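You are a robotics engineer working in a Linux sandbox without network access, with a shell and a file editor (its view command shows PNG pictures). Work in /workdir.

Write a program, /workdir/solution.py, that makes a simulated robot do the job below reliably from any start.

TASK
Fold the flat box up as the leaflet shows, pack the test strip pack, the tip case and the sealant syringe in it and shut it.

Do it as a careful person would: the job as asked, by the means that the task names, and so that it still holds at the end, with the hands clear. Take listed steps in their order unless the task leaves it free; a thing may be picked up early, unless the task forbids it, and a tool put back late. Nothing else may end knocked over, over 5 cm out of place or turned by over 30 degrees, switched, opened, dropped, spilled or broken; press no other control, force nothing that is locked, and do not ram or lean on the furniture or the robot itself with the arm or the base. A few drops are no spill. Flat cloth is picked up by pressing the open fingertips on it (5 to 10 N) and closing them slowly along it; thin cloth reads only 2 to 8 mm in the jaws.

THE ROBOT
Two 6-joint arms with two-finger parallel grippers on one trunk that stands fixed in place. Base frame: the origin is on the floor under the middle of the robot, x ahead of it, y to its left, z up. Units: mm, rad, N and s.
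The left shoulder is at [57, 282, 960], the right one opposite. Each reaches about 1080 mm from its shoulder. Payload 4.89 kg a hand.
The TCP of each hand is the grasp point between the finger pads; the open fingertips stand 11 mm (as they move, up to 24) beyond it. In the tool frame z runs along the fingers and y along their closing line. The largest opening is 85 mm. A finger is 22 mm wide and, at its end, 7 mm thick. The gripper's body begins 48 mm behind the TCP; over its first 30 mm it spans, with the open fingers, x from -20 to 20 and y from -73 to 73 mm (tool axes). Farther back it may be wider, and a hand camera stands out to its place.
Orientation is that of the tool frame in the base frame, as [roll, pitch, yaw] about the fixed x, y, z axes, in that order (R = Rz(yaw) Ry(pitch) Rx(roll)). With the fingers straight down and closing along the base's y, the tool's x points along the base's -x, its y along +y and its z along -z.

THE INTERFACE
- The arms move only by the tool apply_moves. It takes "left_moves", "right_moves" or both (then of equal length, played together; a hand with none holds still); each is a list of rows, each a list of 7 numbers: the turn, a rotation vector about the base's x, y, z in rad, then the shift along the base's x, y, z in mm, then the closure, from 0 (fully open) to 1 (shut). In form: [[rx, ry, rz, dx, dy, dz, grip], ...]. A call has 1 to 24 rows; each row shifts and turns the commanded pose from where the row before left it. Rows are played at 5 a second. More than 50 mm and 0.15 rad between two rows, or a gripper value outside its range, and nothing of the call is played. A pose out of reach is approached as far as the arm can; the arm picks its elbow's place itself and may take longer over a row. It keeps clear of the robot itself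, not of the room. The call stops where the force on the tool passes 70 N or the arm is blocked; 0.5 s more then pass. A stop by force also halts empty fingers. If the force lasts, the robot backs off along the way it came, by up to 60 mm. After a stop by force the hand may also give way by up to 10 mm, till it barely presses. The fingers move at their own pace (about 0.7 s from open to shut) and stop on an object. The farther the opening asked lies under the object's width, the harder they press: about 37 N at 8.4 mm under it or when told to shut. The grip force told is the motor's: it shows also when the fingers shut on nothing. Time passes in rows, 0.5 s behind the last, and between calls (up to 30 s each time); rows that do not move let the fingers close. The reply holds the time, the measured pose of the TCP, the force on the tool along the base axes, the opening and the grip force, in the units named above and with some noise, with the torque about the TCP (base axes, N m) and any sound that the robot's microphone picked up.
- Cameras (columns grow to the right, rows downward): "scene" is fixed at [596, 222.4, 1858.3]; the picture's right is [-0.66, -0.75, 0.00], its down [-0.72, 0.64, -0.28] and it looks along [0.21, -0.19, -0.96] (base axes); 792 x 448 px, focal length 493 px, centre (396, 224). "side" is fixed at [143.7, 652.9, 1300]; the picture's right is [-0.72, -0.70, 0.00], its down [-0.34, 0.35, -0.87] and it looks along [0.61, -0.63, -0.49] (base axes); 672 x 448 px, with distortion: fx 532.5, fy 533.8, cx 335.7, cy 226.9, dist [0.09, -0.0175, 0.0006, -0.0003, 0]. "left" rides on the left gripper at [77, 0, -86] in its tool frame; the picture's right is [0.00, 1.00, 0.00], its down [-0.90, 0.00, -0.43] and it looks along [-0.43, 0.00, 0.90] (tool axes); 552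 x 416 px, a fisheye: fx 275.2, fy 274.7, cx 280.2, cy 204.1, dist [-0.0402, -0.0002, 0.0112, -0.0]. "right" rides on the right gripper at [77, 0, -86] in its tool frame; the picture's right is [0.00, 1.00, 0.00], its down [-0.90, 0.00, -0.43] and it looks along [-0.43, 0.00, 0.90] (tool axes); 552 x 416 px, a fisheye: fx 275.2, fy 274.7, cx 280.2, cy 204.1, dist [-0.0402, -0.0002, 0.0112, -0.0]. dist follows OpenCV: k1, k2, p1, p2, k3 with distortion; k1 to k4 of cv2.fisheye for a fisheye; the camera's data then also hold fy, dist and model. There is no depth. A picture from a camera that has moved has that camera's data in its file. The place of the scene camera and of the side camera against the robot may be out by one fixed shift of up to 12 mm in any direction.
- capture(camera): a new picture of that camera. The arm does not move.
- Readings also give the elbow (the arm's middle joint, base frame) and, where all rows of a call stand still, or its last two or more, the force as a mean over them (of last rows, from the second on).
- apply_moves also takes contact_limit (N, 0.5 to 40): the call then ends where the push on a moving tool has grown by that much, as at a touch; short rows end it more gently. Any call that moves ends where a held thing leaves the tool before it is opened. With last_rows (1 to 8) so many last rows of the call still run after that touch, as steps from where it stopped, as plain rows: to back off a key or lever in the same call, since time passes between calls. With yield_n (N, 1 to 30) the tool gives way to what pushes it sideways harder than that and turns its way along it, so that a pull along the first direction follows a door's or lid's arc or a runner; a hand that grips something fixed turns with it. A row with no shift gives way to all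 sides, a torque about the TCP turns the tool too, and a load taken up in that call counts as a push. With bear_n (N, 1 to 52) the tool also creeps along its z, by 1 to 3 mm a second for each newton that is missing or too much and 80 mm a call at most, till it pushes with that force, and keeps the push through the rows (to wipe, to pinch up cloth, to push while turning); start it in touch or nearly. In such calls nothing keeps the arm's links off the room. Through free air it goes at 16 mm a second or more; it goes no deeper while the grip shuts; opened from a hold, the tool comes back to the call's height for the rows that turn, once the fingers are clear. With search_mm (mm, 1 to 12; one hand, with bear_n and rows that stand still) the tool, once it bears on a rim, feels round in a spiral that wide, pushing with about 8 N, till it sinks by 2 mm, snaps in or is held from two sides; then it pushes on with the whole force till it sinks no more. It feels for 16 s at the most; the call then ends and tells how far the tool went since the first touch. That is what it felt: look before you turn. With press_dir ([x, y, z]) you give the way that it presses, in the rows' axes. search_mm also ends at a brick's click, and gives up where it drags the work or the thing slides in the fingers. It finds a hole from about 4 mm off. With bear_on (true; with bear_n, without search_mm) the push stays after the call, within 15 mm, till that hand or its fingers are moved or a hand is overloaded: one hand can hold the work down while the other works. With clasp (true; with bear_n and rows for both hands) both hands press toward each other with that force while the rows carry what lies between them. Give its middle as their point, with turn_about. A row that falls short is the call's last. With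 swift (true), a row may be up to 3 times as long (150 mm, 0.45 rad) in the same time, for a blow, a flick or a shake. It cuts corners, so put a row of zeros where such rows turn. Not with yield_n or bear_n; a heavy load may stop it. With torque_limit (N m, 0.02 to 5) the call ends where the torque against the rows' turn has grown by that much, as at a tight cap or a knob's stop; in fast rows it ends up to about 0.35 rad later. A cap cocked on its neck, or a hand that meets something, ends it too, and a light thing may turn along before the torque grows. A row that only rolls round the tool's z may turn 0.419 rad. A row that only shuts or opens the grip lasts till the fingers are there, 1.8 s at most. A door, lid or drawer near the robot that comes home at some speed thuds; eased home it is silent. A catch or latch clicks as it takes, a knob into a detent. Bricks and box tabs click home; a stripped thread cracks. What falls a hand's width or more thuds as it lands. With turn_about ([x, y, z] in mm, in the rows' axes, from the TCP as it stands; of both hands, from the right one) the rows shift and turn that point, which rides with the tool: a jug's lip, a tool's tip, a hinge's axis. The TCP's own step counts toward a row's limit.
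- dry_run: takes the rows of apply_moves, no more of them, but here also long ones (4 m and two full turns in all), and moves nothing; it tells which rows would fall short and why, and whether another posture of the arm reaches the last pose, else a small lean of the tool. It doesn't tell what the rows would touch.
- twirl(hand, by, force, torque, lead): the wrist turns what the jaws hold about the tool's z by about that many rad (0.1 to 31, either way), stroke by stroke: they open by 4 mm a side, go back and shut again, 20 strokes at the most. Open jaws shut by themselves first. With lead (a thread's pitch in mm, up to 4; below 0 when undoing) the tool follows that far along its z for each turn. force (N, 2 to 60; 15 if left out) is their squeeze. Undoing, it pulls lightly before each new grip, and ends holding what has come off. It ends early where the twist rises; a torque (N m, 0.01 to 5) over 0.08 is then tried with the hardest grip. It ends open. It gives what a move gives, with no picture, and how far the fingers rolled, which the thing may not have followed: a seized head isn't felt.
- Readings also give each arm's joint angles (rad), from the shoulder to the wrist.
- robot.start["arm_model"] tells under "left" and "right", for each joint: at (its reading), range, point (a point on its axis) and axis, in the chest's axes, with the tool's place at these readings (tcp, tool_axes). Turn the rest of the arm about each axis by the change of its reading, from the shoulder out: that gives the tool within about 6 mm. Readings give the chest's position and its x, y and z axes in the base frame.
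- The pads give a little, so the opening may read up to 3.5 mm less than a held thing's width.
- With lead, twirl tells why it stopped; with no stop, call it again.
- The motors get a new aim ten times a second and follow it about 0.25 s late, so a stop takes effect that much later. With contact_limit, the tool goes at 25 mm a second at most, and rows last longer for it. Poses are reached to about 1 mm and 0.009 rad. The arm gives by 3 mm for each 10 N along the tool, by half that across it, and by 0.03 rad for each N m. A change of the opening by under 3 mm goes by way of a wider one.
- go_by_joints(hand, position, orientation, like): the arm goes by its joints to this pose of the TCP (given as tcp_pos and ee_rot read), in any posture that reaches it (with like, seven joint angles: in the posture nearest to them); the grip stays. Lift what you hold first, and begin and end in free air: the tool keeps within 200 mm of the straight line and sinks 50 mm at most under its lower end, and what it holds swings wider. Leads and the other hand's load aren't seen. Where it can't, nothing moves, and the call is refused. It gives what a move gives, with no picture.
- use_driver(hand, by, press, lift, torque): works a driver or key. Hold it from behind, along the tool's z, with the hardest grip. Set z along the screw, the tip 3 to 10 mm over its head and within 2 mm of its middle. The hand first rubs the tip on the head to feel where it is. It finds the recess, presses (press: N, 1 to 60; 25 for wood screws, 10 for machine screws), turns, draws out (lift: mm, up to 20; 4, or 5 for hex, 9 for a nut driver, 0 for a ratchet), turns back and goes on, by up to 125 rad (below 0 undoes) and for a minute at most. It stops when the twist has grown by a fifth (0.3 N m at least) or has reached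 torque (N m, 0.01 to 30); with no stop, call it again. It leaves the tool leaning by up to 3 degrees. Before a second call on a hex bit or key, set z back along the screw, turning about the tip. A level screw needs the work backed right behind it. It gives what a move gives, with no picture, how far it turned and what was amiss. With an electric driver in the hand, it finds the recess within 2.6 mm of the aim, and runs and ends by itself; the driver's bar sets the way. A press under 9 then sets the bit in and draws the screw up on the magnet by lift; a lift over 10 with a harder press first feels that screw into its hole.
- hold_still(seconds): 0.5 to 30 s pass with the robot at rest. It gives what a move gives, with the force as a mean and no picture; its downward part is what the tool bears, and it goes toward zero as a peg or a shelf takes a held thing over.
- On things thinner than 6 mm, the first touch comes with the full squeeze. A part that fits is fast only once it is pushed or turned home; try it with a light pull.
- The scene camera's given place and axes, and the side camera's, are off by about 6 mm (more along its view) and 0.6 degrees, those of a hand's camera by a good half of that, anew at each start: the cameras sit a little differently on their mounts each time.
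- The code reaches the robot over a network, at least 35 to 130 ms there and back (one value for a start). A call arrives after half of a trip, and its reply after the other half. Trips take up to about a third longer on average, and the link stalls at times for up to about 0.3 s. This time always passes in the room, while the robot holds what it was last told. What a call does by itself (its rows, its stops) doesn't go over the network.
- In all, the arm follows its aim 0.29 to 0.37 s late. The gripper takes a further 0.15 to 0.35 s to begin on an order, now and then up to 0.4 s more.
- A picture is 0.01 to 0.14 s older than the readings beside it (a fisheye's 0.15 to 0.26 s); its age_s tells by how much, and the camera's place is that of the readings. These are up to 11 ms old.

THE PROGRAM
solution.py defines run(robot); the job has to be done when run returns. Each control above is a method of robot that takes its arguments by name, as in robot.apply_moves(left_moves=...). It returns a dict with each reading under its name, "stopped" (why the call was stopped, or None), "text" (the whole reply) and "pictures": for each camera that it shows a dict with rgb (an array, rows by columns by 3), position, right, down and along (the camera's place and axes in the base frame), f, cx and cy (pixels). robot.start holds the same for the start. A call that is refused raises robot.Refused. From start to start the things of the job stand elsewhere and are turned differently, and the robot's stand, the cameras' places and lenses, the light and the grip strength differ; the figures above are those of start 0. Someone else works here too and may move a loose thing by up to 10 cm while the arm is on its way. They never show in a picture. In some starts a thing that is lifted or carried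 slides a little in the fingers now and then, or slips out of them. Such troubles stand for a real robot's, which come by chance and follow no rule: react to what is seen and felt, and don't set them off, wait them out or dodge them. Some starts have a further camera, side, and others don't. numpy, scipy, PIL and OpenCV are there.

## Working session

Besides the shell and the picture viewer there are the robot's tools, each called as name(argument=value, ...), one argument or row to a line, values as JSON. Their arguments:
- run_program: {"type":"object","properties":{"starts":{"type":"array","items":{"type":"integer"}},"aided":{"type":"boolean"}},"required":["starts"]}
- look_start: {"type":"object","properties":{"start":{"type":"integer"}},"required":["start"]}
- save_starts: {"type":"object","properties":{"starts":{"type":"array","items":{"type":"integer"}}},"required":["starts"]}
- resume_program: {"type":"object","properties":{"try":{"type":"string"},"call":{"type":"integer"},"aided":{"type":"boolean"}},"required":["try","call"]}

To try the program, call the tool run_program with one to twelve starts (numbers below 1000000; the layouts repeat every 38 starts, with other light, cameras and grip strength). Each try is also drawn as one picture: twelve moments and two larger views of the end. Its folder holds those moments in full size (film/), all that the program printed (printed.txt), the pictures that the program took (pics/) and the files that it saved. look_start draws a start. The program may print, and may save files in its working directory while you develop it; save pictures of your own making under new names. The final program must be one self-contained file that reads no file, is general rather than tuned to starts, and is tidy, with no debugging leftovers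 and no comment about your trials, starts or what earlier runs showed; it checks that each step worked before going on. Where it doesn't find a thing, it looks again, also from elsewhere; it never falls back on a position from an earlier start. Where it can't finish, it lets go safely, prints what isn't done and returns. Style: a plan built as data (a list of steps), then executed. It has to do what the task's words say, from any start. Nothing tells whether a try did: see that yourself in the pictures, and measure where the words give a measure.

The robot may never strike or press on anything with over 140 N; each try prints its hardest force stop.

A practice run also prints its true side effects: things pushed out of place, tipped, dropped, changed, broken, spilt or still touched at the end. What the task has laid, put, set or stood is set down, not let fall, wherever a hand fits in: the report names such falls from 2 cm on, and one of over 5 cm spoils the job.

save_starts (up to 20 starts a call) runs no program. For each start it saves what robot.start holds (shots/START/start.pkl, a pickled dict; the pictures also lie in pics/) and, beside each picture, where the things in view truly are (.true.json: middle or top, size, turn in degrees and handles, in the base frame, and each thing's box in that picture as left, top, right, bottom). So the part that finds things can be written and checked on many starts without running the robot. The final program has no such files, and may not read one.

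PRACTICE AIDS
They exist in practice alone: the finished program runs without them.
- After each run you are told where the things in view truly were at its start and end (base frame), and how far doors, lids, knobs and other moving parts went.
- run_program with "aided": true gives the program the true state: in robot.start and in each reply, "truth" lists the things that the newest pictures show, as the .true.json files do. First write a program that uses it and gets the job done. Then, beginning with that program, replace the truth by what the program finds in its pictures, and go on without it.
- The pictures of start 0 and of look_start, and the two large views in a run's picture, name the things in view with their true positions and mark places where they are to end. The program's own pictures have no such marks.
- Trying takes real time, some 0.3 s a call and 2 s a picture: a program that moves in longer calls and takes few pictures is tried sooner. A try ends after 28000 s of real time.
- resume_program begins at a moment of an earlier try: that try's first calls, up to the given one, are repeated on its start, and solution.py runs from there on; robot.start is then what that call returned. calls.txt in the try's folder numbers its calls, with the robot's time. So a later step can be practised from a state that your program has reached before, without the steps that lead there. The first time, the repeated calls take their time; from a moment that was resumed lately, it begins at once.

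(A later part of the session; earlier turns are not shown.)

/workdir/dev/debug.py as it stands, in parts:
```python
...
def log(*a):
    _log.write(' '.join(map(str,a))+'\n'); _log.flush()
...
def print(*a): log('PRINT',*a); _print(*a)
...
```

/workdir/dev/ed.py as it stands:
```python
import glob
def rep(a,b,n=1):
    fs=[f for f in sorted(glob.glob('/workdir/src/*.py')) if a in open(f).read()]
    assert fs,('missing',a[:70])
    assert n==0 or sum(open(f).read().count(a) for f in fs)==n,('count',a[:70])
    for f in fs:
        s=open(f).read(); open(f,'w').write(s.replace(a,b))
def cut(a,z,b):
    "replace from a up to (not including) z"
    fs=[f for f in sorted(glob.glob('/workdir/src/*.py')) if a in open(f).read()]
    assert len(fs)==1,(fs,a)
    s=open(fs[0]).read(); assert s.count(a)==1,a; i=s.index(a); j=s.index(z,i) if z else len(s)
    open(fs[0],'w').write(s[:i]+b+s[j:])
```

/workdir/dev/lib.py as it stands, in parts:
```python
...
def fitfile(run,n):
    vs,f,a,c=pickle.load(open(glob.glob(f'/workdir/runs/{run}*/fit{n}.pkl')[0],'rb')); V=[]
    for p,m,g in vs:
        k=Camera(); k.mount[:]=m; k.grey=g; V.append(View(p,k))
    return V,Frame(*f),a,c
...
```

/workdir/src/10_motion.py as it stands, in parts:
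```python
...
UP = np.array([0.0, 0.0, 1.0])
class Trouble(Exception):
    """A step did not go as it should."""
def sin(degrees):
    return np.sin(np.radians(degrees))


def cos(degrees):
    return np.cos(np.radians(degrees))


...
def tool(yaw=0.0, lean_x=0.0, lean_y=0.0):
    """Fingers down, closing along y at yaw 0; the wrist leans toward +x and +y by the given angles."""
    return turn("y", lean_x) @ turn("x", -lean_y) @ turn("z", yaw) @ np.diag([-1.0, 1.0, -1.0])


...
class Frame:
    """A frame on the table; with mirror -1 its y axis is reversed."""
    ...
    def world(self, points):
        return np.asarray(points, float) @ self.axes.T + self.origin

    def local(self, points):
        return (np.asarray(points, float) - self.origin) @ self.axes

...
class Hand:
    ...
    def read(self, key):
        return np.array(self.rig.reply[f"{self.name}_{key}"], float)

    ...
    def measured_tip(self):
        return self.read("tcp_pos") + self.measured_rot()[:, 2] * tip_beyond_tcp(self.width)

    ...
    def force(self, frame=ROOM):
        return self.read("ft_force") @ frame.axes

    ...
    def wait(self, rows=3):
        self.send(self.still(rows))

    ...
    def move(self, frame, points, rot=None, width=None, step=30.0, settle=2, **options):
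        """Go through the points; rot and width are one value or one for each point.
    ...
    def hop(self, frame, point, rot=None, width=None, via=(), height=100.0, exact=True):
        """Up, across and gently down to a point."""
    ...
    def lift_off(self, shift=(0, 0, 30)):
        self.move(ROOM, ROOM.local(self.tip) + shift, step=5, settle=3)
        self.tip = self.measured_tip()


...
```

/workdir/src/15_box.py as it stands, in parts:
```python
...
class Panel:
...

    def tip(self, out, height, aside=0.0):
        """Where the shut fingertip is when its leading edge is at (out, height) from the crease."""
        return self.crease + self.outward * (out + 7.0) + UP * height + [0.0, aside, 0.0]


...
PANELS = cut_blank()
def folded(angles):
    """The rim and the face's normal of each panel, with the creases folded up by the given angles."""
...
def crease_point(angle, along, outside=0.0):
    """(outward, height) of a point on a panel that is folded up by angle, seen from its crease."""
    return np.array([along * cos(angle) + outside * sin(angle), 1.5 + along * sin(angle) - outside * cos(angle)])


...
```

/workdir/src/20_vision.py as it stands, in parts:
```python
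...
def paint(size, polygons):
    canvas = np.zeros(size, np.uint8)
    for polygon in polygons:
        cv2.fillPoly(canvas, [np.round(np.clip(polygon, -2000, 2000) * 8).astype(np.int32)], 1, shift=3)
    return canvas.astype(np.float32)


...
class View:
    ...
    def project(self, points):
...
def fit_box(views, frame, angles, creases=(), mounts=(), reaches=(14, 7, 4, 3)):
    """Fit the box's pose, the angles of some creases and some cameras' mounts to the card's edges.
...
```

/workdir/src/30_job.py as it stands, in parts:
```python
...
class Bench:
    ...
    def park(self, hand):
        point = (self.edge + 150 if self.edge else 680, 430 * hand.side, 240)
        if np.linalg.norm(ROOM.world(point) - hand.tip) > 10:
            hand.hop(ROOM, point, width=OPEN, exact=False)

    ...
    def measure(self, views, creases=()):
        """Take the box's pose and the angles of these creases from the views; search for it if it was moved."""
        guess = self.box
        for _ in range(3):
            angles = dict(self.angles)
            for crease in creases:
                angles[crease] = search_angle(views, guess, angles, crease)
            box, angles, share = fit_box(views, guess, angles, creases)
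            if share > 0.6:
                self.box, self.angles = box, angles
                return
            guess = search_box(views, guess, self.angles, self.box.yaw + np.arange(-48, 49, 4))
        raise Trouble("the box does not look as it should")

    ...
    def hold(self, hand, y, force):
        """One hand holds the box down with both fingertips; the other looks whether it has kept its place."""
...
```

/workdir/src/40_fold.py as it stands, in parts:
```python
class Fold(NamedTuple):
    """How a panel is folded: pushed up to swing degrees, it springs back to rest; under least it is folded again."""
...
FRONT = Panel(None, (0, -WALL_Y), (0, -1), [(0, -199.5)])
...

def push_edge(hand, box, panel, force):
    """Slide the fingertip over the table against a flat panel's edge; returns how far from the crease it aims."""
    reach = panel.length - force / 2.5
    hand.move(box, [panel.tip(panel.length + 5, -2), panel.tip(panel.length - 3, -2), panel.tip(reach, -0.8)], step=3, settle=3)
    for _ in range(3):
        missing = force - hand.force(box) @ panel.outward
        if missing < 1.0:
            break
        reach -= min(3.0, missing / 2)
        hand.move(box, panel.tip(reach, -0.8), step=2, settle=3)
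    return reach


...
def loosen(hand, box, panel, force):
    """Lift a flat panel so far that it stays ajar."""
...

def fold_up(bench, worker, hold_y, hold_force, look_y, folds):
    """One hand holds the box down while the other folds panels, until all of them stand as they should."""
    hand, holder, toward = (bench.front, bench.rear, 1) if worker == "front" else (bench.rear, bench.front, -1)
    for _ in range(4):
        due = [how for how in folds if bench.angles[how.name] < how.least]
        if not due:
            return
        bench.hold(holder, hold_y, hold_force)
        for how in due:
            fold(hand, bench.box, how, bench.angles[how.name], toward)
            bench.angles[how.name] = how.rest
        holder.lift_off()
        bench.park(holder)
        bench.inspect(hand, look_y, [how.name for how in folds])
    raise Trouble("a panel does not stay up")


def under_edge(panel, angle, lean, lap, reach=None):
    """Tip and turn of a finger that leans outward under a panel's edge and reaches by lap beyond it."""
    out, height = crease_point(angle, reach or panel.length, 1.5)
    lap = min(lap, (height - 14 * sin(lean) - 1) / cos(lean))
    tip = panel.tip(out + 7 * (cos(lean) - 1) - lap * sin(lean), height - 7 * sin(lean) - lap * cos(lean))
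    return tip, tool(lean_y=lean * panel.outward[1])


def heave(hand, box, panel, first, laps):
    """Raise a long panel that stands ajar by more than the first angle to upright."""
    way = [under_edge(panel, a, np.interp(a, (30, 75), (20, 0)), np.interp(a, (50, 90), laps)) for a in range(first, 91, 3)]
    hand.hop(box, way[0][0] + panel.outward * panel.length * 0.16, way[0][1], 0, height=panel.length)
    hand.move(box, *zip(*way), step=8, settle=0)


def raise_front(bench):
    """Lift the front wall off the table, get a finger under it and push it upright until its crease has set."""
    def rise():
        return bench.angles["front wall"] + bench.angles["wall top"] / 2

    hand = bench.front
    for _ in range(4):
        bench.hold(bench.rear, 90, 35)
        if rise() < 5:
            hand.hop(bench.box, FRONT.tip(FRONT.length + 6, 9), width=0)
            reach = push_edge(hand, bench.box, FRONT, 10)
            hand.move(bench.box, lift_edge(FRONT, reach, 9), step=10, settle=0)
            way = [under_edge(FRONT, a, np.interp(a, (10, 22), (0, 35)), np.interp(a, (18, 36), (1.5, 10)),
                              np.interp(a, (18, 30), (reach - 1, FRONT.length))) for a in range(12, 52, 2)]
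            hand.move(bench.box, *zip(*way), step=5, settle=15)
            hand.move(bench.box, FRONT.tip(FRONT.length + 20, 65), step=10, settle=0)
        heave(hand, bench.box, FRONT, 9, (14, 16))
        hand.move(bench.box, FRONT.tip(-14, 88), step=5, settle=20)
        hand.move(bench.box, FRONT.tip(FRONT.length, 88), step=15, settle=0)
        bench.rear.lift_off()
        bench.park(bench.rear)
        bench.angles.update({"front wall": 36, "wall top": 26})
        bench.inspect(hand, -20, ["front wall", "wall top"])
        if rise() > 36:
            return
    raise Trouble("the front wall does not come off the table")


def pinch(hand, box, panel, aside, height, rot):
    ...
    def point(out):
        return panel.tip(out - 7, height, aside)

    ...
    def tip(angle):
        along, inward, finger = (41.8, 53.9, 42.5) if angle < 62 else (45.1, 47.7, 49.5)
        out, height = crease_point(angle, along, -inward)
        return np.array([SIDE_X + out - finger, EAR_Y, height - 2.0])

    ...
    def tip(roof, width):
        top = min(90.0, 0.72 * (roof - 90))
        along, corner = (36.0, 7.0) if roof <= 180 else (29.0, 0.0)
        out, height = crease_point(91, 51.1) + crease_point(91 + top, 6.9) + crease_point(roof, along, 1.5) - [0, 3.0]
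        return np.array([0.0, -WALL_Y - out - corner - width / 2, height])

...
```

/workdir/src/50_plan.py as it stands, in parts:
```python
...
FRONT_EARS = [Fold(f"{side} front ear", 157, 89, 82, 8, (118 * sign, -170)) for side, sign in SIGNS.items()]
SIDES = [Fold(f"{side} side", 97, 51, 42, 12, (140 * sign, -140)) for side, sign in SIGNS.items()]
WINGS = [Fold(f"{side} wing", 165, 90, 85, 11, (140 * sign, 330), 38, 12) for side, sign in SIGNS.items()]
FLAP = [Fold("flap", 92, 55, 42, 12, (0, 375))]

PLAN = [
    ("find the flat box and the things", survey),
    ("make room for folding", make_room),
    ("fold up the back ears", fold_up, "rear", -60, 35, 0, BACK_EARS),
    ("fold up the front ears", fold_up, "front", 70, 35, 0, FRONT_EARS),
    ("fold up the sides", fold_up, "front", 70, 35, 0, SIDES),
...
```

resume_program(
  try="044_start49",
  call=207,
  aided=true,
)

```text
start 49: the program ran to its end; ended at 547 s after 39 calls; force stops 0; side effects: kit box is still touched; kit box back is still touched; picture: runs/045_start49/film.png
truly, at the start (base frame, mm): flat box middle [732.0, 67.0, 741.0], turned 22.0 degrees; test strip pack middle [727.0, 541.0, 749.0], turned -67.0 degrees; flat box inside top [732.0, 68.0, 743.0], turned 22.0 degrees; tip case middle [869.0, -220.0, 750.0], turned 119.0 degrees; sealant syringe middle [667.0, -239.0, 750.0], turned 26.0 degrees; flat box lid middle [647.0, 280.0, 741.0], turned to 0.0 degrees (shut 90.0, open 0.0); flat box left lid wing middle [541.0, 241.0, 741.0], turned to 0.0 degrees (shut 90.0, open 0.0); flat box back wall middle [688.0, 176.0, 741.0], turned to -0.0 degrees (shut 90.0, open 0.0); flat box lid flap middle [606.0, 379.0, 741.0], turned to 0.0 degrees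 (shut 90.0, open 0.0); flat box right lid wing middle [749.0, 325.0, 741.0], turned to 0.0 degrees (shut 90.0, open 0.0); flat box left back ear middle [575.0, 130.0, 741.0], turned to 0.0 degrees (shut 90.0, open 0.0); flat box left front ear middle [663.0, -88.0, 741.0], turned to -0.0 degrees (shut 90.0, open 0.0); flat box right back ear middle [802.0, 221.0, 741.0], turned to 0.0 degrees (shut 90.0, open 0.0); flat box left side middle [619.0, 21.0, 741.0], turned to 0.0 degrees (shut 90.0, open 0.0); flat box front wall middle [776.0, -42.0, 741.0], turned to -0.0 degrees (shut 90.0, open 0.0); flat box right side middle [845.0, 113.0, 741.0], turned to 0.0 degrees (shut 90.0, open 0.0)
truly, at the end (base frame, mm): flat box middle [667.0, -21.0, 741.0], turned -1.0 degrees; test strip pack middle [727.0, 541.0, 749.0], turned -67.0 degrees; flat box inside top [667.0, -20.0, 743.0], turned -1.0 degrees; tip case middle [869.0, -220.0, 750.0], turned 119.0 degrees; sealant syringe middle [665.0, -305.0, 750.0], turned 90.0 degrees; flat box back wall middle [668.0, 96.0, 741.0], turned to 0.1 degrees (shut 90.0, open 0.0); flat box right side middle [789.0, -23.0, 744.0], turned to 6.7 degrees (shut 90.0, open 0.0); flat box right front ear middle [785.0, -111.0, 774.0], turned to 89.2 degrees (shut 90.0, open 0.0); flat box right back ear middle [786.0, 65.0, 773.0], turned to 90.7 degrees (shut 90.0, open 0.0); flat box left back ear middle [546.0, 69.0, 770.0], turned to 88.3 degrees (shut 90.0, open 0.0); flat box left side middle [545.0, -20.0, 742.0], turned to 0.2 degrees (shut 90.0, open 0.0); flat box lid middle [669.0, 208.0, 742.0], turned to 0.0 degrees (shut 90.0, open 0.0); flat box front wall middle [666.0, -139.0, 742.0], turned to 0.1 degrees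 (shut 90.0, open 0.0); flat box right lid wing middle [781.0, 210.0, 742.0], turned to 0.1 degrees (shut 90.0, open 0.0); flat box left lid wing middle [558.0, 213.0, 742.0], turned to 0.1 degrees (shut 90.0, open 0.0); flat box left front ear middle [544.0, -109.0, 771.0], turned to 88.5 degrees (shut 90.0, open 0.0)
truly, parts that move: flat box lid turns from 90 (shut) to 0 (open) degrees: 0 at the start, -0.1 to 0.1 on the way, 0 at the end; flat box left lid wing turns from 90 (shut) to 0 (open) degrees: 0 at the start, -0.1 to 0.1 on the way, 0.1 at the end; flat box back wall turns from 90 (shut) to 0 (open) degrees: -0 at the start, -0 to 0.1 on the way, 0.1 at the end; flat box lid flap turns from 90 (shut) to 0 (open) degrees: 0 at the start, 0 to 0.1 on the way, -0 at the end; flat box right lid wing turns from 90 (shut) to 0 (open) degrees: 0 at the start, 0 to 0.1 on the way, 0.1 at the end; flat box left back ear turns from 90 (shut) to 0 (open) degrees: 0 at the start, 0 to 152.9 on the way, 88.3 at the end; flat box left front ear turns from 90 (shut) to 0 (open) degrees: -0 at the start, -0 to 153.1 on the way, 88.5 at the end; flat box right back ear turns from 90 (shut) to 0 (open) degrees: 0 at the start, 0 to 156.7 on the way, 90.7 at the end
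CRASH
```

```bash
cd /workdir && grep -E '^E' runs/045*/log.txt | tr -s ' '; dev/rg 045 222 227
```

```text
E [146. -20. -0.2] [149.9 -21.5 0.8] [11.7 -0.5 -0.8] [0.4 0.2] [1.1, 668.0]
E [145.9 -20. 0.7] [150. -21.5 1. ] [ 9.6 -2.7 -0.5] [0.3 0.2] [1.3, 668.0]
E [145.7 -20. 1.7] [150. -21.5 1. ] [ 9.2 -3.2 0.1] [0.3 0.2] [1.3, 668.0]
E [145.5 -20. 2.8] [150. -21.3 2.4] [10.6 -3.4 -0.5] [0.4 0.2] [2.7, 668.0]
E [145.2 -20. 4. ] [149.7 -21.7 3.4] [11.5 -2.8 0.1] [0.4 0.1] [3.9, 668.0]
E [144.9 -20. 5.4] [149.6 -21.5 5. ] [10.3 -2.2 -0.9] [0.3 0.1] [5.8, 668.0]
E [144.6 -20. 6.8] [149.3 -21.3 6.5] [11.8 -3.1 -0.5] [0.4 0.1] [7.6, 668.0]
E [144.4 -20. 8.4] [149. -21.3 7.8] [12.2 -2.8 -0.7] [0.4 0.1] [9.2, 667.0]
E [144.1 -20. 10. ] [148.7 -21.5 9. ] [12. -2.7 -0.9] [0.4 0.1] [10.5, 667.0]
E [143.7 -20. 11.8] [148.3 -21.4 10.3] [11.9 -3. -1. ] [0.4 0.1] [12.0, 667.0]
E [143.3 -20. 13.7] [147.5 -21.6 12.9] [13.3 -4.2 -1.4] [0.5 0.1] [14.8, 667.0]
E [142.7 -20. 15.6] [146.5 -21.5 15.9] [13.4 -3.8 -1.1] [0.5 0.1] [18.4, 667.0]
E [142. -20. 17.7] [145.6 -21.4 18.2] [11.9 -2.9 0. ] [0.5 0.1] [21.2, 667.0]
E [141.3 -20. 19.8] [145.1 -21.6 19.8] [11.4 -3.4 -0.3] [0.4 0.1] [23.0, 667.0]
E [140.4 -20. 21.9] [143.9 -21.3 22.4] [10.1 -1. 0.5] [0.4 0.2] [25.7, 667.0]
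E [139.3 -20. 24.1] [139. -18.7 23.3] [-1. -0. -0.5] [-0.1 0.2] [6.7, 667.0]
E [138.1 -20. 26.4] [137.7 -18.8 26.7] [-0.3 -0.2 -0.5] [-0.3 0.3] [6.7, 667.0]
E [136.8 -20. 28.6] [136.6 -18.9 28.6] [-0.1 -0.4 -0.4] [-0.3 0.3] [6.7, 667.0]
E [135.2 -20. 30.9] [135.1 -19.3 31.2] [-0.2 -0.9 -0.5] [-0.3 0.3] [6.7, 667.0]
#222 520s r 161,-20,10 F -0,1,-0 w0 
#223 523s r 152,-20,-0 F 8,1,2 w0 
#224 525s r 151,-21,1 F 10,-2,-0 w0 box=(668,-21,741,0,0) 
#225 526s r 151,-21,0 F 10,-1,0 w0 
#226 528s r 150,-21,1 F 12,-2,-1 w0 
#227 529s r 150,-21,1 F 12,-1,-1 w0 
E [146.  -20.   -0.2] [149.9 -21.5   0.8] [11.7 -0.5 -0.8] [0.4 0.2] [1.1, 668.0]
```

```bash
cd /workdir && cat > dev/x1.txt <<'E'
TRIES=1
def ang(hand,n='left side'):
    return [t['now'] for t in hand.rig.reply['truth'] if t['name'].endswith(n)]+[t['centre'][0] for t in hand.rig.reply['truth'] if t['name'].endswith('box') and 'centre' in t]
def probe(bench):
    bench.hold(bench.rear,70,35); hand=bench.front; box=bench.box; p=PANELS['near side']
    for name,rot,w,out in (('outer',tool(90),0,28),('side',tool(0),0,32),('inner',tool(90,0,0),85,-24)):
        hand.hop(box,p.tip(out+16,24,-10),rot,w)
        for z in list(range(24,36,3))+list(range(36,47)):
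            hand.move(box,p.tip(out,z,-10),step=4,settle=1)
            a,bx=ang(hand); t=hand.measured_tip(); o,h=crease_point(a,51.2,1.5)
            log('E',name,a,'lap %.1f half %.1f'%(h+740-t[2],bx-96.5-o-t[0]),hand.force(box))
    raise SystemError
PLAN[5]=(PLAN[5][0],probe)
E
X="$(cat dev/x1.txt)" dev/mk 044_start49 5 5
```

```text
/workdir/runs/044_start49 call 266
```

resume_program(
  try="044_start49",
  call=266,
  aided=true,
)

```text
start 49: the program ran to its end; ended at 738 s after 67 calls; force stops 0; side effects: kit box is still touched; kit box back is still touched; picture: runs/046_start49/film.png
truly, at the start (base frame, mm): flat box middle [732.0, 67.0, 741.0], turned 22.0 degrees; test strip pack middle [727.0, 541.0, 749.0], turned -67.0 degrees; flat box inside top [732.0, 68.0, 743.0], turned 22.0 degrees; tip case middle [869.0, -220.0, 750.0], turned 119.0 degrees; sealant syringe middle [667.0, -239.0, 750.0], turned 26.0 degrees; flat box lid middle [647.0, 280.0, 741.0], turned to 0.0 degrees (shut 90.0, open 0.0); flat box left lid wing middle [541.0, 241.0, 741.0], turned to 0.0 degrees (shut 90.0, open 0.0); flat box back wall middle [688.0, 176.0, 741.0], turned to -0.0 degrees (shut 90.0, open 0.0); flat box lid flap middle [606.0, 379.0, 741.0], turned to 0.0 degrees (shut 90.0, open 0.0); flat box right lid wing middle [749.0, 325.0, 741.0], turned to 0.0 degrees (shut 90.0, open 0.0); flat box left back ear middle [575.0, 130.0, 741.0], turned to 0.0 degrees (shut 90.0, open 0.0); flat box left front ear middle [663.0, -88.0, 741.0], turned to -0.0 degrees (shut 90.0, open 0.0); flat box right back ear middle [802.0, 221.0, 741.0], turned to 0.0 degrees (shut 90.0, open 0.0); flat box left side middle [619.0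, 21.0, 741.0], turned to 0.0 degrees (shut 90.0, open 0.0); flat box front wall middle [776.0, -42.0, 741.0], turned to -0.0 degrees (shut 90.0, open 0.0); flat box right side middle [845.0, 113.0, 741.0], turned to 0.0 degrees (shut 90.0, open 0.0)
truly, at the end (base frame, mm): flat box middle [665.0, -22.0, 741.0], turned 0.0 degrees; test strip pack middle [727.0, 541.0, 749.0], turned -67.0 degrees; flat box inside top [665.0, -20.0, 743.0], turned 0.0 degrees; tip case middle [869.0, -220.0, 750.0], turned 119.0 degrees; sealant syringe middle [665.0, -305.0, 750.0], turned 90.0 degrees; flat box back wall middle [666.0, 96.0, 741.0], turned to 0.1 degrees (shut 90.0, open 0.0); flat box left side middle [553.0, -21.0, 762.0], turned to 51.9 degrees (shut 90.0, open 0.0); flat box left front ear middle [575.0, -110.0, 780.0], turned to 88.3 degrees (shut 90.0, open 0.0); flat box left back ear middle [576.0, 68.0, 779.0], turned to 88.1 degrees (shut 90.0, open 0.0); flat box right back ear middle [785.0, 65.0, 773.0], turned to 90.5 degrees (shut 90.0, open 0.0); flat box front wall middle [664.0, -139.0, 742.0], turned to 0.1 degrees (shut 90.0, open 0.0); flat box right side middle [787.0, -23.0, 745.0], turned to 6.9 degrees (shut 90.0, open 0.0); flat box wall top middle [664.0, -168.0, 742.0], turned to 0.0 degrees (shut 90.0, open 0.0); flat box lid middle [667.0, 208.0, 742.0], turned to -0.0 degrees (shut 90.0, open 0.0); flat box inner wall middle [664.0, -196.0, 742.0], turned to -0.0 degrees (shut 90.0, open 0.0); flat box right lid wing middle [779.0, 210.0, 742.0], turned to 0.1 degrees (shut 90.0, open 0.0)
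truly, parts that move: flat box lid turns from 90 (shut) to 0 (open) degrees: 0 at the start, 0 to 0 on the way, -0 at the end; flat box left lid wing turns from 90 (shut) to 0 (open) degrees: 0 at the start, 0 to 0.1 on the way, 0.1 at the end; flat box back wall turns from 90 (shut) to 0 (open) degrees: -0 at the start, -0 to 0.1 on the way, 0.1 at the end; flat box lid flap turns from 90 (shut) to 0 (open) degrees: 0 at the start, 0 to 0 on the way, -0 at the end; flat box right lid wing turns from 90 (shut) to 0 (open) degrees: 0 at the start, 0 to 0.1 on the way, 0.1 at the end; flat box left back ear turns from 90 (shut) to 0 (open) degrees: 0 at the start, 0 to 88.3 on the way, 88.1 at the end; flat box left front ear turns from 90 (shut) to 0 (open) degrees: -0 at the start, -0 to 88.6 on the way, 88.3 at the end; flat box right back ear turns from 90 (shut) to 0 (open) degrees: 0 at the start, 0 to 90.7 on the way, 90.5 at the end
CRASH
```

```bash
cd /workdir && grep -E '^E|PRINT' runs/046*/log.txt | tr -s ' '
```

```text
E outer 64.7 lap 21.7 half 12.5 [-2.1 0.4 1.6]
E outer 63.8 lap 19.1 half 12.3 [-1.3 -0.5 -0.5]
E outer 64.0 lap 16.9 half 12.3 [-0.5 0.1 -1.5]
E outer 63.3 lap 12.3 half 12.3 [-0.8 -0.3 -0.7]
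E outer 62.7 lap 9.7 half 11.6 [-1.4 0.1 -1. ]
E outer 62.6 lap 8.2 half 11.2 [-0.5 0.2 0.3]
E outer 61.1 lap 7.1 half 10.6 [-0.5 -0.4 -0.3]
E outer 55.1 lap 2.7 half 5.6 [-0. 1. -1.1]
E outer 55.5 lap 2.6 half 5.6 [-0.9 0.7 -0.6]
E outer 55.4 lap 1.7 half 5.6 [-0.5 -0.1 -1.3]
E outer 51.9 lap -1.7 half 2.6 [-0.1 0.2 -0.2]
E outer 51.9 lap -2.8 half 3.1 [ 0. -1.3 0.2]
E outer 51.9 lap -3.2 half 2.6 [-0.4 -0.3 -0.2]
E outer 51.9 lap -4.6 half 3.0 [ 0.5 -0.3 -0.1]
E outer 51.9 lap -5.5 half 3.4 [ 0.6 0.3 -0.3]
E side 57.1 lap 19.0 half 10.6 [-1.4 0.2 0.7]
E side 57.4 lap 16.3 half 10.5 [-0.7 -0.8 0.1]
E side 57.9 lap 13.2 half 10.6 [-0.8 -0.4 0.2]
E side 57.0 lap 10.2 half 10.6 [-0.5 -0. -0.4]
E side 57.6 lap 7.6 half 10.8 [-0.6 0.1 -1.1]
E side 57.3 lap 6.2 half 10.6 [-0.8 -0.7 -0.4]
E side 57.6 lap 5.0 half 10.8 [-0.2 0.4 -0.8]
E side 57.6 lap 5.0 half 10.8 [-0.9 -0.3 -0.7]
E side 58.0 lap 3.9 half 10.8 [-0.6 -0.9 -1. ]
E side 58.4 lap 2.4 half 10.6 [-1.1 -0.1 0.7]
E side 57.8 lap 0.9 half 10.6 [-0.8 -0. 1.2]
E side 51.9 lap -3.1 half 6.2 [-0.9 -0.5 -0.7]
E side 51.9 lap -3.6 half 6.7 [-0.3 -0.6 0.2]
E side 51.9 lap -3.9 half 6.1 [-0.7 0.1 0.4]
E side 51.9 lap -5.4 half 5.7 [1.3 0.9 0.3]
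E inner 59.9 lap 21.2 half -43.6 [-0.6 0.1 0.9]
E inner 60.2 lap 18.2 half -43.2 [-0.2 0.5 -1.3]
E inner 60.6 lap 14.9 half -43.1 [-1.1 -0.4 0. ]
E inner 60.9 lap 11.6 half -43.2 [-1.2 -0.2 0.4]
E inner 60.0 lap 8.3 half -43.1 [-0. 0.5 -0.8]
E inner 59.8 lap 6.6 half -43.0 [-0.2 -0.4 -0.3]
E inner 60.0 lap 6.3 half -43.1 [-1.2 0.4 -1.1]
E inner 60.6 lap 5.1 half -43.1 [-1. 0.1 -0.4]
E inner 59.9 lap 4.1 half -43.0 [-0.1 0.2 0.2]
E inner 60.5 lap 3.4 half -43.0 [-2.1 -0.3 -0.8]
E inner 59.1 lap 1.9 half -43.4 [-0.1 0.4 0.1]
E inner 59.6 lap 1.8 half -43.3 [-2.1 -0.1 -1.1]
E inner 51.9 lap -4.3 half -48.7 [-0.7 -0.8 -0.2]
E inner 51.9 lap -4.8 half -49.1 [-0.1 0.7 0.6]
E inner 51.9 lap -6.7 half -49.4 [ 0.1 -0.1 -0.5]
PRINT CRASH
```

```bash
cd /workdir; dev/fit 044_start49 266 'far side=7'; cat > dev/x.py <<'E'
exec(open('/workdir/dev/lib.py').read())
V,f,a,c=fitfile('044_start49',266)
for ff in (Frame(671.5,-20.5,-0.4),f,Frame(665,-21,-1)):
  print(ff.x)
  for v in V:
    card=v.card(); print([int((card*paint(card.shape,[v.project(ff.world(r)) for r,_ in folded({**a,'far side':g}).values()])).sum()) for g in range(3,100,8)])
E
python3 dev/x.py
```

```text
in 670 -20 -0.4 {'floor': 0, 'front wall': 0, 'wall top': 0, 'inner wall': 0, 'back wall': 0, 'lid': 0, 'flap': 0, 'near side': 44, 'near back ear': 90, 'near front ear': 88, 'near wing': 0, 'far side': 7, 'far back ear': 92, 'far front ear': 89, 'far wing': 0} ['near side', 'far side']
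665.5577947768435 -20.30550108303129 -0.9097986437827178 {'near side': np.float64(52.32084195351638), 'far side': np.float64(8.051415263152101)} 0.9719934102141681
671.5
[67021, 66947, 66888, 66779, 66769, 66883, 67233, 67633, 67041, 66147, 65087, 63896, 62610]
[76438, 76261, 76099, 75845, 75734, 75787, 76014, 76311, 76766, 76301, 75474, 74471, 73323]
669.8662502265931
[67613, 67538, 67390, 67274, 67238, 67387, 67721, 67858, 67106, 66188, 65130, 63942, 62652]
[77061, 76911, 76645, 76366, 76327, 76332, 76533, 76848, 77131, 76481, 75569, 74571, 73502]
665
[68551, 68583, 68234, 68073, 68080, 68201, 68006, 67404, 66626, 65686, 64608, 63392, 62130]
[77741, 77714, 77303, 77039, 76974, 77025, 77240, 77298, 76760, 76032, 75169, 74167, 72990]
```

View /workdir/view/a.png

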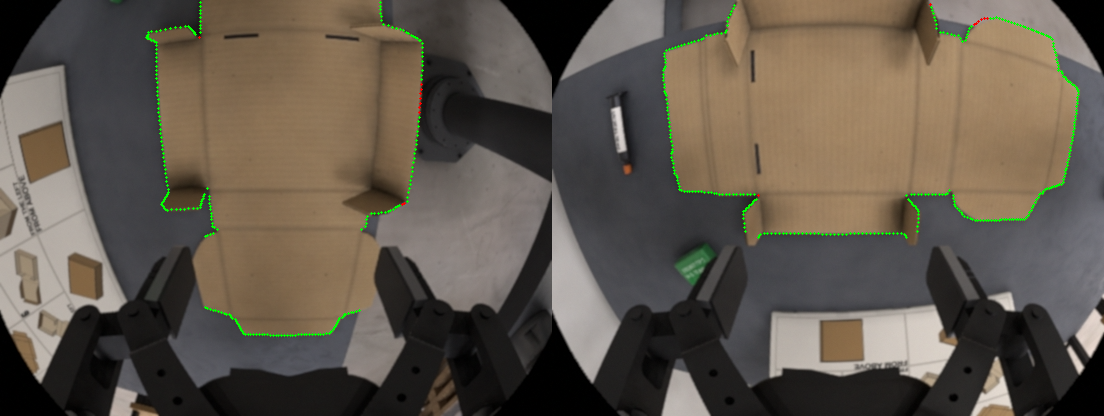

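```bash
cd /workdir && cp -r src /workdir/dev/src044 && cat > dev/x.py <<'E'
exec(open('dev/ed.py').read())
rep('''    def tip(self, out, height, aside=0.0):
        """Where the shut fingertip is when its leading edge is at (out, height) from the crease."""
        return self.crease + self.outward * (out + 7.0) + UP * height + [0.0, aside, 0.0]
''','''    def point(self, out, height, aside=0.0):
        return self.crease + self.outward * out + UP * height + [0.0, aside, 0.0]

    def flank(self, out, height, aside=0.0):
        """Where the fingertip is when its flat flank is at (out, height) from the crease."""
        return self.point(out + 10.7, height, aside)
''')
cut('def push_edge(','def fold_up(','''def loosen(hand, box, panel, force, top, rows):
    """Push the finger's flank against a flat panel's edge and take the edge up by friction, so far that it stays ajar."""
    angles = np.cumsum(np.linspace(0.8, 8.0, 60)) * np.degrees(1 / panel.length)
    stages = [[0.0]] * 2 + np.array_split(angles[angles < top + 2], 4)
    for _ in range(3):
        hand.move(box, [panel.flank(panel.length + 5, -2), panel.flank(panel.length - 3, -2)], step=3)
        reach = panel.length - 3
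        for stage in stages:
            reach -= np.clip((force - hand.force(box) @ panel.outward) / 2.5, -1, 3)
            hand.move(box, [panel.flank(reach * cos(a), (panel.length - 2) * sin(a) - 1.5) for a in stage], step=10)
            if stage[-1] > 0 and hand.force(box) @ panel.outward < 1.5:
                break
        else:
            hand.wait(rows)
        hand.move(box, [panel.flank(panel.length + 4, height) for height in (box.local(hand.tip)[2], 4)], step=10, settle=0)
        if stage is stages[-1]:
            return


def fold(hand, box, how, now, toward):
    """Push one panel round its crease and keep it there until the crease has set."""
    panel = PANELS[how.name]
    rot = tool(90 * toward * abs(panel.outward[1]))
    hand.hop(box, panel.flank(panel.length + 7, 9), rot, 0, [how.via])
    if now < 12:
        loosen(hand, box, panel, how.force, 40, 5)
    swing = how.swing + (8 if now > how.least - 12 else 0)
    arc = [crease_point(a, panel.length, 1.5) - [0, how.lap] for a in np.arange(15, 91, 7.5)]
    arc += [crease_point(a, panel.length - how.lap, 1.5) for a in np.linspace(90, swing, 2 + int(swing - 90) // 10)[1:]]
    arc = [panel.flank(out, max(height, 0.5), how.aside) for out, height in arc]
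    hand.move(box, [panel.flank(panel.length + 4, 4, how.aside)] + arc, step=9, settle=20)
    hand.move(box, arc[-3:3:-2] + [panel.flank(panel.length + 2, panel.length * 0.55, how.aside)], step=20, settle=0)
    hand.hop(box, (*how.via, 100), rot, exact=False)


''')
rep('panel.tip(out + 7 * (cos(lean) - 1) - lap','panel.point(out + 7 * cos(lean) - lap')
cut('            hand.hop(bench.box, FRONT.tip(FRONT.length + 6, 9), width=0)','        bench.rear.lift_off()\n        bench.park(bench.rear)\n        bench.angles.update({"front wall": 36','''            hand.hop(bench.box, FRONT.flank(FRONT.length + 7, 9), tool(90), 0)
            loosen(hand, bench.box, FRONT, 9, 45, 15)
        heave(hand, bench.box, FRONT, 9, (14, 16))
        hand.move(bench.box, FRONT.point(-7, 88), step=5, settle=20)
        hand.move(bench.box, FRONT.point(FRONT.length + 7, 88), step=15, settle=0)
''')
rep('return panel.tip(out - 7, height, aside)','return panel.point(out, height, aside)')
rep('"front wall": 36, "wall top": 26','"front wall": 45, "wall top": 15')
rep('97, 51, 42, 12, (140','101, 52, 45, 10, (140')
rep('165, 90, 85, 11,','165, 90, 85, 10,')
rep('Fold("flap", 92, 55, 42, 12,','Fold("flap", 99, 57, 42, 10,')
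rep('''            angles = dict(self.angles)
            for crease in creases:
''','''            angles = dict(self.angles)
            if creases:
                guess = fit_box(views, guess, angles, creases)[0]
            for crease in creases:
''')
E
python3 dev/x.py && grep -n '\.tip(' src/*.py; X='TRIES=1' dev/mk 044_start49 2 7
```

```text
/workdir/runs/044_start49 call 117
```

resume_program(
  try="044_start49",
  call=117,
  aided=true,
)

```text
start 49: the program ran to its end; ended at 1075 s after 349 calls; force stops 0; side effects: none; picture: runs/047_start49/film.png
truly, at the start (base frame, mm): flat box middle [732.0, 67.0, 741.0], turned 22.0 degrees; test strip pack middle [727.0, 541.0, 749.0], turned -67.0 degrees; flat box inside top [732.0, 68.0, 743.0], turned 22.0 degrees; tip case middle [869.0, -220.0, 750.0], turned 119.0 degrees; sealant syringe middle [667.0, -239.0, 750.0], turned 26.0 degrees; flat box lid middle [647.0, 280.0, 741.0], turned to 0.0 degrees (shut 90.0, open 0.0); flat box left lid wing middle [541.0, 241.0, 741.0], turned to 0.0 degrees (shut 90.0, open 0.0); flat box back wall middle [688.0, 176.0, 741.0], turned to -0.0 degrees (shut 90.0, open 0.0); flat box lid flap middle [606.0, 379.0, 741.0], turned to 0.0 degrees (shut 90.0, open 0.0); flat box right lid wing middle [749.0, 325.0, 741.0], turned to 0.0 degrees (shut 90.0, open 0.0); flat box left back ear middle [575.0, 130.0, 741.0], turned to 0.0 degrees (shut 90.0, open 0.0); flat box left front ear middle [663.0, -88.0, 741.0], turned to -0.0 degrees (shut 90.0, open 0.0); flat box right back ear middle [802.0, 221.0, 741.0], turned to 0.0 degrees (shut 90.0, open 0.0); flat box left side middle [619.0, 21.0, 741.0], turned to 0.0 degrees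 (shut 90.0, open 0.0); flat box front wall middle [776.0, -42.0, 741.0], turned to -0.0 degrees (shut 90.0, open 0.0); flat box right side middle [845.0, 113.0, 741.0], turned to 0.0 degrees (shut 90.0, open 0.0)
truly, at the end (base frame, mm): flat box middle [664.0, -20.0, 741.0], turned 0.0 degrees; test strip pack middle [727.0, 541.0, 749.0], turned -67.0 degrees; flat box inside top [664.0, -18.0, 743.0], turned 0.0 degrees; tip case middle [869.0, -220.0, 750.0], turned 119.0 degrees; sealant syringe middle [665.0, -305.0, 750.0], turned 90.0 degrees; flat box right lid wing middle [757.0, 212.0, 761.0], turned to 90.9 degrees (shut 90.0, open 0.0); flat box lid flap middle [666.0, 308.0, 759.0], turned to 55.1 degrees (shut 90.0, open 0.0); flat box lid middle [665.0, 209.0, 741.0], turned to -0.0 degrees (shut 90.0, open 0.0); flat box left lid wing middle [574.0, 213.0, 761.0], turned to 93.6 degrees (shut 90.0, open 0.0); flat box right back ear middle [733.0, 67.0, 767.0], turned to 90.9 degrees (shut 90.0, open 0.0); flat box back wall middle [664.0, 97.0, 741.0], turned to 0.0 degrees (shut 90.0, open 0.0); flat box left back ear middle [596.0, 69.0, 767.0], turned to 89.0 degrees (shut 90.0, open 0.0); flat box right side middle [761.0, -20.0, 767.0], turned to 89.1 degrees (shut 90.0, open 0.0); flat box left side middle [567.0, -19.0, 767.0], turned to 89.1 degrees (shut 90.0, open 0.0); flat box wall top middle [663.0, -108.0, 793.0], turned to 89.4 degrees (shut 90.0, open 0.0); flat box inner wall middle [663.0, -105.0, 767.0], turned to 89.8 degrees (shut 90.0, open 0.0)
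truly, parts that move: flat box lid turns from 90 (shut) to 0 (open) degrees: 0 at the start, -0.1 to 0.4 on the way, -0 at the end; flat box left lid wing turns from 90 (shut) to 0 (open) degrees: 0 at the start, -0.3 to 161.4 on the way, 93.6 at the end; flat box back wall turns from 90 (shut) to 0 (open) degrees: -0 at the start, -0 to 1.8 on the way, 0 at the end; flat box lid flap turns from 90 (shut) to 0 (open) degrees: 0 at the start, 0 to 98.1 on the way, 55.1 at the end; flat box right lid wing turns from 90 (shut) to 0 (open) degrees: 0 at the start, 0 to 156.9 on the way, 90.9 at the end; flat box left back ear turns from 90 (shut) to 0 (open) degrees: 0 at the start, 0 to 153.8 on the way, 89 at the end; flat box left front ear turns from 90 (shut) to 0 (open) degrees: -0 at the start, -0 to 157.2 on the way, 89.6 at the end; flat box right back ear turns from 90 (shut) to 0 (open) degrees: 0 at the start, 0 to 157 on the way, 90.9 at the end
The box is folded, packed and shut.
```

```bash
cd /workdir && dev/br 047; grep -E '[A-Z]=|STEP' runs/047*/log.txt | sed -E 's/ [0-9]+s / /; s/box=\([^)]*\)//; s/ w[0-9]+//' | tr -s ' ' | tr '\n' '|' | cut -c1-6000
```

```text
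== 047_start49 19:23
|S2@117 91,92; 91,92; |S3@168 91,90; 91,90; |S4@219 52,55; 52,55; |S5@270 52,5; 52,5; |S6@316 90,91,89; 90,91,89; |S7@387 95,92,58; 95,92,58; 
PRINT The box is folded, packed and shut.
STEP 2 fold up the back ears call 117 edge 551.25|#133 l -126,155,6 F 0,6,0 LBE=4 |#134 l -126,153,15 F 1,8,2 LBE=13 |#135 l -126,149,25 F 1,8,2 LBE=24 |#136 l -126,141,38 F -1,7,5 LBE=39 |#138 l -126,163,7 F 1,-0,-0 LBE=17 |#139 l -126,59,21 F -0,-0,0 LBE=154 |#141 l -128,158,31 F -0,-0,-0 LBE=89 |#151 l 126,157,3 F 2,7,-0 RBE=3 |#152 l 127,155,12 F -1,9,0 RBE=12 |#153 l 127,151,25 F 2,6,2 RBE=25 |#154 l 126,140,35 F 1,1,-1 RBE=45 |#155 l 126,162,3 F 0,-0,1 RBE=19 |#156 l 127,59,20 F -0,1,2 RBE=157 |#158 l 124,160,32 F -0,-0,-1 RBE=91 |STEP 3 fold up the front ears call 168 edge 551.25|#184 r -117,-161,5 F 0,-7,-1 LFE=5 |#185 r -117,-159,13 F -5,-11,1 LFE=13 |#186 r -117,-155,26 F -2,-9,4 LFE=26 |#187 r -116,-146,39 F -1,-6,4 LFE=43 |#189 r -116,-162,5 F 0,0,-0 LFE=19 |#190 r -117,-56,22 F -0,-0,1 LFE=157 |#192 r -116,-160,35 F -0,-0,-0 LFE=91 |#201 r 117,-159,6 F 4,-6,0 RFE=6 |#202 r 117,-157,15 F 4,-8,2 RFE=14 |#203 r 116,-153,27 F 1,-7,2 RFE=26 |#204 r 117,-145,40 F 2,-9,6 RFE=42 |#206 r 115,-163,5 F -1,1,0 RFE=19 |#207 r 116,-59,22 F 0,-0,-0 RFE=155 |#209 r 115,-162,35 F 0,-1,1 RFE=90 |STEP 4 fold up the sides call 219 edge 551.25|#237 r -158,-20,2 F -7,-0,-1 LS=5 |#238 r -157,-21,9 F -11,-4,-2 LS=12 |#239 r -153,-21,19 F -10,-1,-2 LS=25 |#240 r -147,-21,30 F -10,-4,2 LS=39 |#242 r -162,-20,3 F 1,-1,0 LS=17 |#243 r -106,-19,38 F -15,-2,5 LS=92 |#245 r -160,-19,30 F -0,0,0 LS=52 |#253 r 158,-22,3 F 11,-2,-1 RS=3 |#254 r 157,-21,10 F 7,-1,-2 RS=10 |#255 r 152,-21,22 F 12,-2,-1 RS=23 |#256 r 144,-20,30 F 1,-0,0 RS=5 |#258 r 106,-21,41 F 10,-1,2 RS=92 |#260 r 160,-21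,29 F 0,-0,0 RS=52 |STEP 5 fold up the front wall call 270 edge 551.25|#288 r -0,-210,9 F 3,-4,-0 FW=3 |#289 r -0,-206,26 F 1,-9,2 IW=7 WT=8 FW=6 |#290 r -1,-195,50 F -0,-0,-0 IW=0 WT=0 FW=0 |#295 r -1,-210,8 F -2,-7,1 WT=2 FW=3 |#296 r -0,-206,26 F 1,-7,0 IW=6 WT=7 FW=8 |#297 r -0,-196,49 F -3,-7,0 IW=11 WT=12 FW=17 |#298 r 0,-176,76 F 0,-4,2 FW=35 |#300 r -1,-215,5 F -0,-1,-1 IW=0 WT=0 FW=14 |#305 r 1,-136,87 F -1,-2,1 IW=6 WT=7 FW=67 |#306 r -1,-104,93 F -1,-1,1 FW=86 |#307 r -1,-87,87 F -0,-1,1 FW=97 LFE=102 RFE=102 |#308 r -2,-209,86 F 1,0,-0 IW=1 WT=1 FW=53 LFE=91 RFE=90 |STEP 6 roll the front wall over into its slots call 316 edge 551.25|#332 r -83,-49,25 F -2,0,1 LS=75 |#333 r -97,-49,24 F -3,0,-0 LS=86 |#334 r -97,-49,24 F -3,1,0 LS=90 |#340 l 35,87,65 F -1,0,3 RS=54 |#341 l 26,88,63 F 0,0,4 RS=60 |#342 l 17,87,58 F -1,0,4 RS=69 |#343 l 8,88,52 F -0,-0,3 RS=78 |#344 l 1,88,46 F 0,-0,3 RBE=89 RS=86 |#346 r -97,-49,24 F 1,-0,0 LS=92 RS=89 |#348 r -100,-150,108 F 0,-1,0 RS=92 |#352 r -1,-100,92 F -1,-2,1 IW=4 WT=4 FW=90 |#353 r -0,-69,85 F -0,-5,1 IW=13 WT=33 BW=2 RBE=93 LBE=92 |#354 r -1,-57,68 F 2,-2,4 IW=11 WT=58 BW=0 LBE=94 |#355 r -3,-62,69 F -1,1,3 WT=60 |#356 r -2,-68,68 F 0,0,3 IW=9 |#358 r -2,-80,68 F 0,1,3 WT=62 |#359 r -1,-79,41 F -2,0,6 WT=72 IW=46 |#360 r -1,-81,16 F -0,1,4 IW=48 WT=97 |#361 r -1,-77,14 F -1,1,2 IW=51 |#362 r -1,-80,14 F 0,-5,6 IW=63 WT=95 RBE=95 |#363 r -1,-83,15 F 0,-5,8 IW=109 WT=71 LBE=99 RBE=99 |#365 r -1,-83,15 F -0,5,3 RBE=97 LBE=97 |#366 r -0,-86,14 F -0,3,6 RBE=93 LBE=92 |#367 r -0,-87,14 F -1,-4,4 IW=107 WT=74 |#369 r -1,-85,14 F -0,0,0 IW=104 LBE=94 |#374 r -0,-87,55 F 1,2,3 WT=77 IW=102 |#375 r -0,-86,53 F -7,-1,35 WT=90 IW=90 !! heard: click, click|#378 l 0,88,46 F 0,0,-0 LBE=89 RBE=91 LS=89 RS=89 !! stopped in row 6 (left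 hand): the held thing left the tool; the commanded pose is now the measured one|STEP 7 fold up the lid's wings and flap call 387 edge 551.25|#404 l -148,241,2 F -12,2,-1 LW=4 |#405 l -147,240,10 F -8,0,-1 LW=12 |#406 l -141,241,18 F -0,1,0 LW=0 |#411 l -147,240,3 F -10,-1,-0 LW=5 |#412 l -147,240,8 F -10,2,-3 LW=12 |#413 l -144,240,16 F -14,-0,-1 LW=22 |#414 l -139,240,25 F -9,1,2 LW=37 |#416 l -150,239,4 F 0,1,-0 LW=16 |#417 l -73,278,13 F -2,-1,3 LW=161 |#419 l -149,276,26 F -1,-1,0 LW=94 |#429 l 145,241,4 F 12,2,-1 RW=6 |#430 l 144,241,9 F 12,2,-3 RW=13 |#431 l 141,241,16 F 11,1,-1 RW=23 |#432 l 136,241,26 F 11,2,2 RW=38 |#434 l 151,242,4 F 0,-0,-0 RW=16 |#435 l 75,277,15 F -0,1,5 RW=156 |#437 l 146,279,24 F 0,0,-0 RW=91 |#446 l 1,369,2 F -1,11,-0 FL=3 |#447 l 1,368,10 F 2,12,-2 FL=13 |#448 l 1,366,17 F -0,10,0 FL=23 |#449 l 1,361,26 F -3,11,5 FL=37 |#451 l 1,373,5 F -0,-0,-1 FL=16 |#452 l 1,324,31 F -0,3,0 FL=98 |#454 l 3,369,24 F -0,-0,0 FL=55 |
```

```bash
cd /workdir && cat > dev/x.py <<'E'
exec(open('dev/ed.py').read())
cut('def loosen(','def fold(','''def loosen(hand, box, panel, force, top, rows):
    """Push the finger's flank against a flat panel's edge and take the edge up by friction, so far that it stays ajar."""
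    angles = np.cumsum(np.linspace(1.0, 12.0, 40)) * np.degrees(1 / panel.length)
    stages = [[0.0]] * 2 + [angles[angles < 30], angles[(angles >= 30) & (angles < top + 3)]]
    for _ in range(3):
        reach = panel.length - 3
        hand.move(box, [panel.flank(panel.length + 5, -2.5), panel.flank(reach, -2.5)], step=3)
        for stage in stages:
            push = hand.force(box) @ panel.outward
            if stage is stages[-1] and push < 1.5:
                break
            reach -= np.clip((force - push) / 2.5, -1, 3)
            hand.move(box, [panel.flank(reach * (1 - min(a, 12) / 500) * cos(a), (panel.length - 2) * sin(a) - 1.5) for a in stage],
                      step=10, settle=rows if stage is stages[-1] else 2)
        hand.move(box, [panel.flank(panel.length + 4, height) for height in (box.local(hand.tip)[2], 4)], step=10, settle=0)
        if push >= 1.5:
            return


''')
rep('''            bench.park(bench.rear)
    raise Trouble("the flat box does not slide''','''XX''',0) if 0 else 0
E
python3 dev/x.py; python3 -c "
import numpy as np
for L in (43,51,60,108): print(np.round(np.cumsum(np.linspace(1.0, 12.0, 40)) * np.degrees(1 / L))[:24])"; W=150 dev/rg 047 316 350
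```

```text
[  1.   3.   5.   8.  10.  14.  17.  21.  26.  30.  35.  41.  47.  53.
  59.  66.  74.  81.  90.  98. 107. 116. 126. 136.]
[  1.   3.   4.   6.   9.  11.  15.  18.  22.  25.  30.  34.  39.  45.
  50.  56.  62.  69.  76.  83.  90.  98. 106. 114.]
[ 1.  2.  4.  5.  7. 10. 12. 15. 18. 22. 25. 29. 33. 38. 43. 48. 53. 58.
 64. 70. 77. 83. 90. 97.]
[ 1.  1.  2.  3.  4.  5.  7.  8. 10. 12. 14. 16. 19. 21. 24. 26. 29. 32.
 36. 39. 43. 46. 50. 54.]
#316 cap right 
FIT#316 666.1 -21.5 -0.3 q0.97 {'front wall': 52, 'wall top': 5} true (665, -22, 741, 0, 0)
FIT#316 666.1 -21.5 -0.3 q0.97 {'front wall': 52, 'wall top': 5} true (665, -22, 741, 0, 0)
STEP 6 roll the front wall over into its slots call 316 edge 551.25
#317 734s r 40,-23,240 F 0,0,-1 w85 
#318 737s r 35,-411,240 F 0,0,-0 w85 
#319 740s l -3,67,100 F -0,0,1 w85 
#320 745s l 1,69,10 F -0,0,0 w85 
#321 746s l -0,71,10 F -0,-0,-0 w85 
#322 748s l 1,70,9 F 1,-1,0 w85 
#323 750s l 0,70,3 F -0,-0,3 w85 
#324 752s l 1,69,2 F -10,4,35 w86 
#325 753s l 1,70,2 F 1,1,34 w86 
#326 757s r 38,-163,197 F -0,-0,-1 w85 
#327 cap right 
FIT#327 668.1 -23.8 -0.3 q0.86  true (665, -22, 741, 0, 0)
#328 762s r -118,-54,98 F 0,0,-0 w56 
#329 766s r -118,-53,23 F 0,1,-0 w56 
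#330 767s r -115,-50,23 F 0,-0,-0 w56 
#331 769s r -116,-50,25 F 0,0,-0 w56 
#332 770s r -83,-49,25 F -2,0,1 w56 LS=75 
#333 773s r -97,-49,24 F -3,0,-0 w10 LS=86 
#334 775s r -97,-49,24 F -3,1,0 w3 LS=90 
#335 778s l -3,71,15 F 0,0,-1 w85 box=(667,-23,742,0,0) 
#336 779s l -2,69,100 F -1,-0,-0 w85 
#337 784s l 34,91,98 F -0,-1,1 w85 
#338 786s l 32,89,77 F 0,-1,0 w85 
#339 788s l 34,88,77 F 1,-0,-0 w85 
#340 790s l 35,87,65 F -1,0,3 w86 RS=54 
#341 792s l 26,88,63 F 0,0,4 w86 RS=60 
#342 793s l 17,87,58 F -1,0,4 w86 RS=69 
#343 795s l 8,88,52 F -0,-0,3 w86 RS=78 
#344 797s l 1,88,46 F 0,-0,3 w86 RBE=89 RS=86 
#345 799s l 0,88,44 F 0,0,8 w86 
#346 801s r -97,-49,24 F 1,-0,0 w30 box=(667,-24,741,0,0) LS=92 RS=89 
#347 803s r -96,-48,109 F 0,-0,-1 w30 
#348 805s r -100,-150,108 F 0,-1,0 w30 RS=92 
#349 808s r 1,-204,109 F 0,0,0 w0 
#350 812s r 1,-204,41 F 1,-0,0 w0 
```

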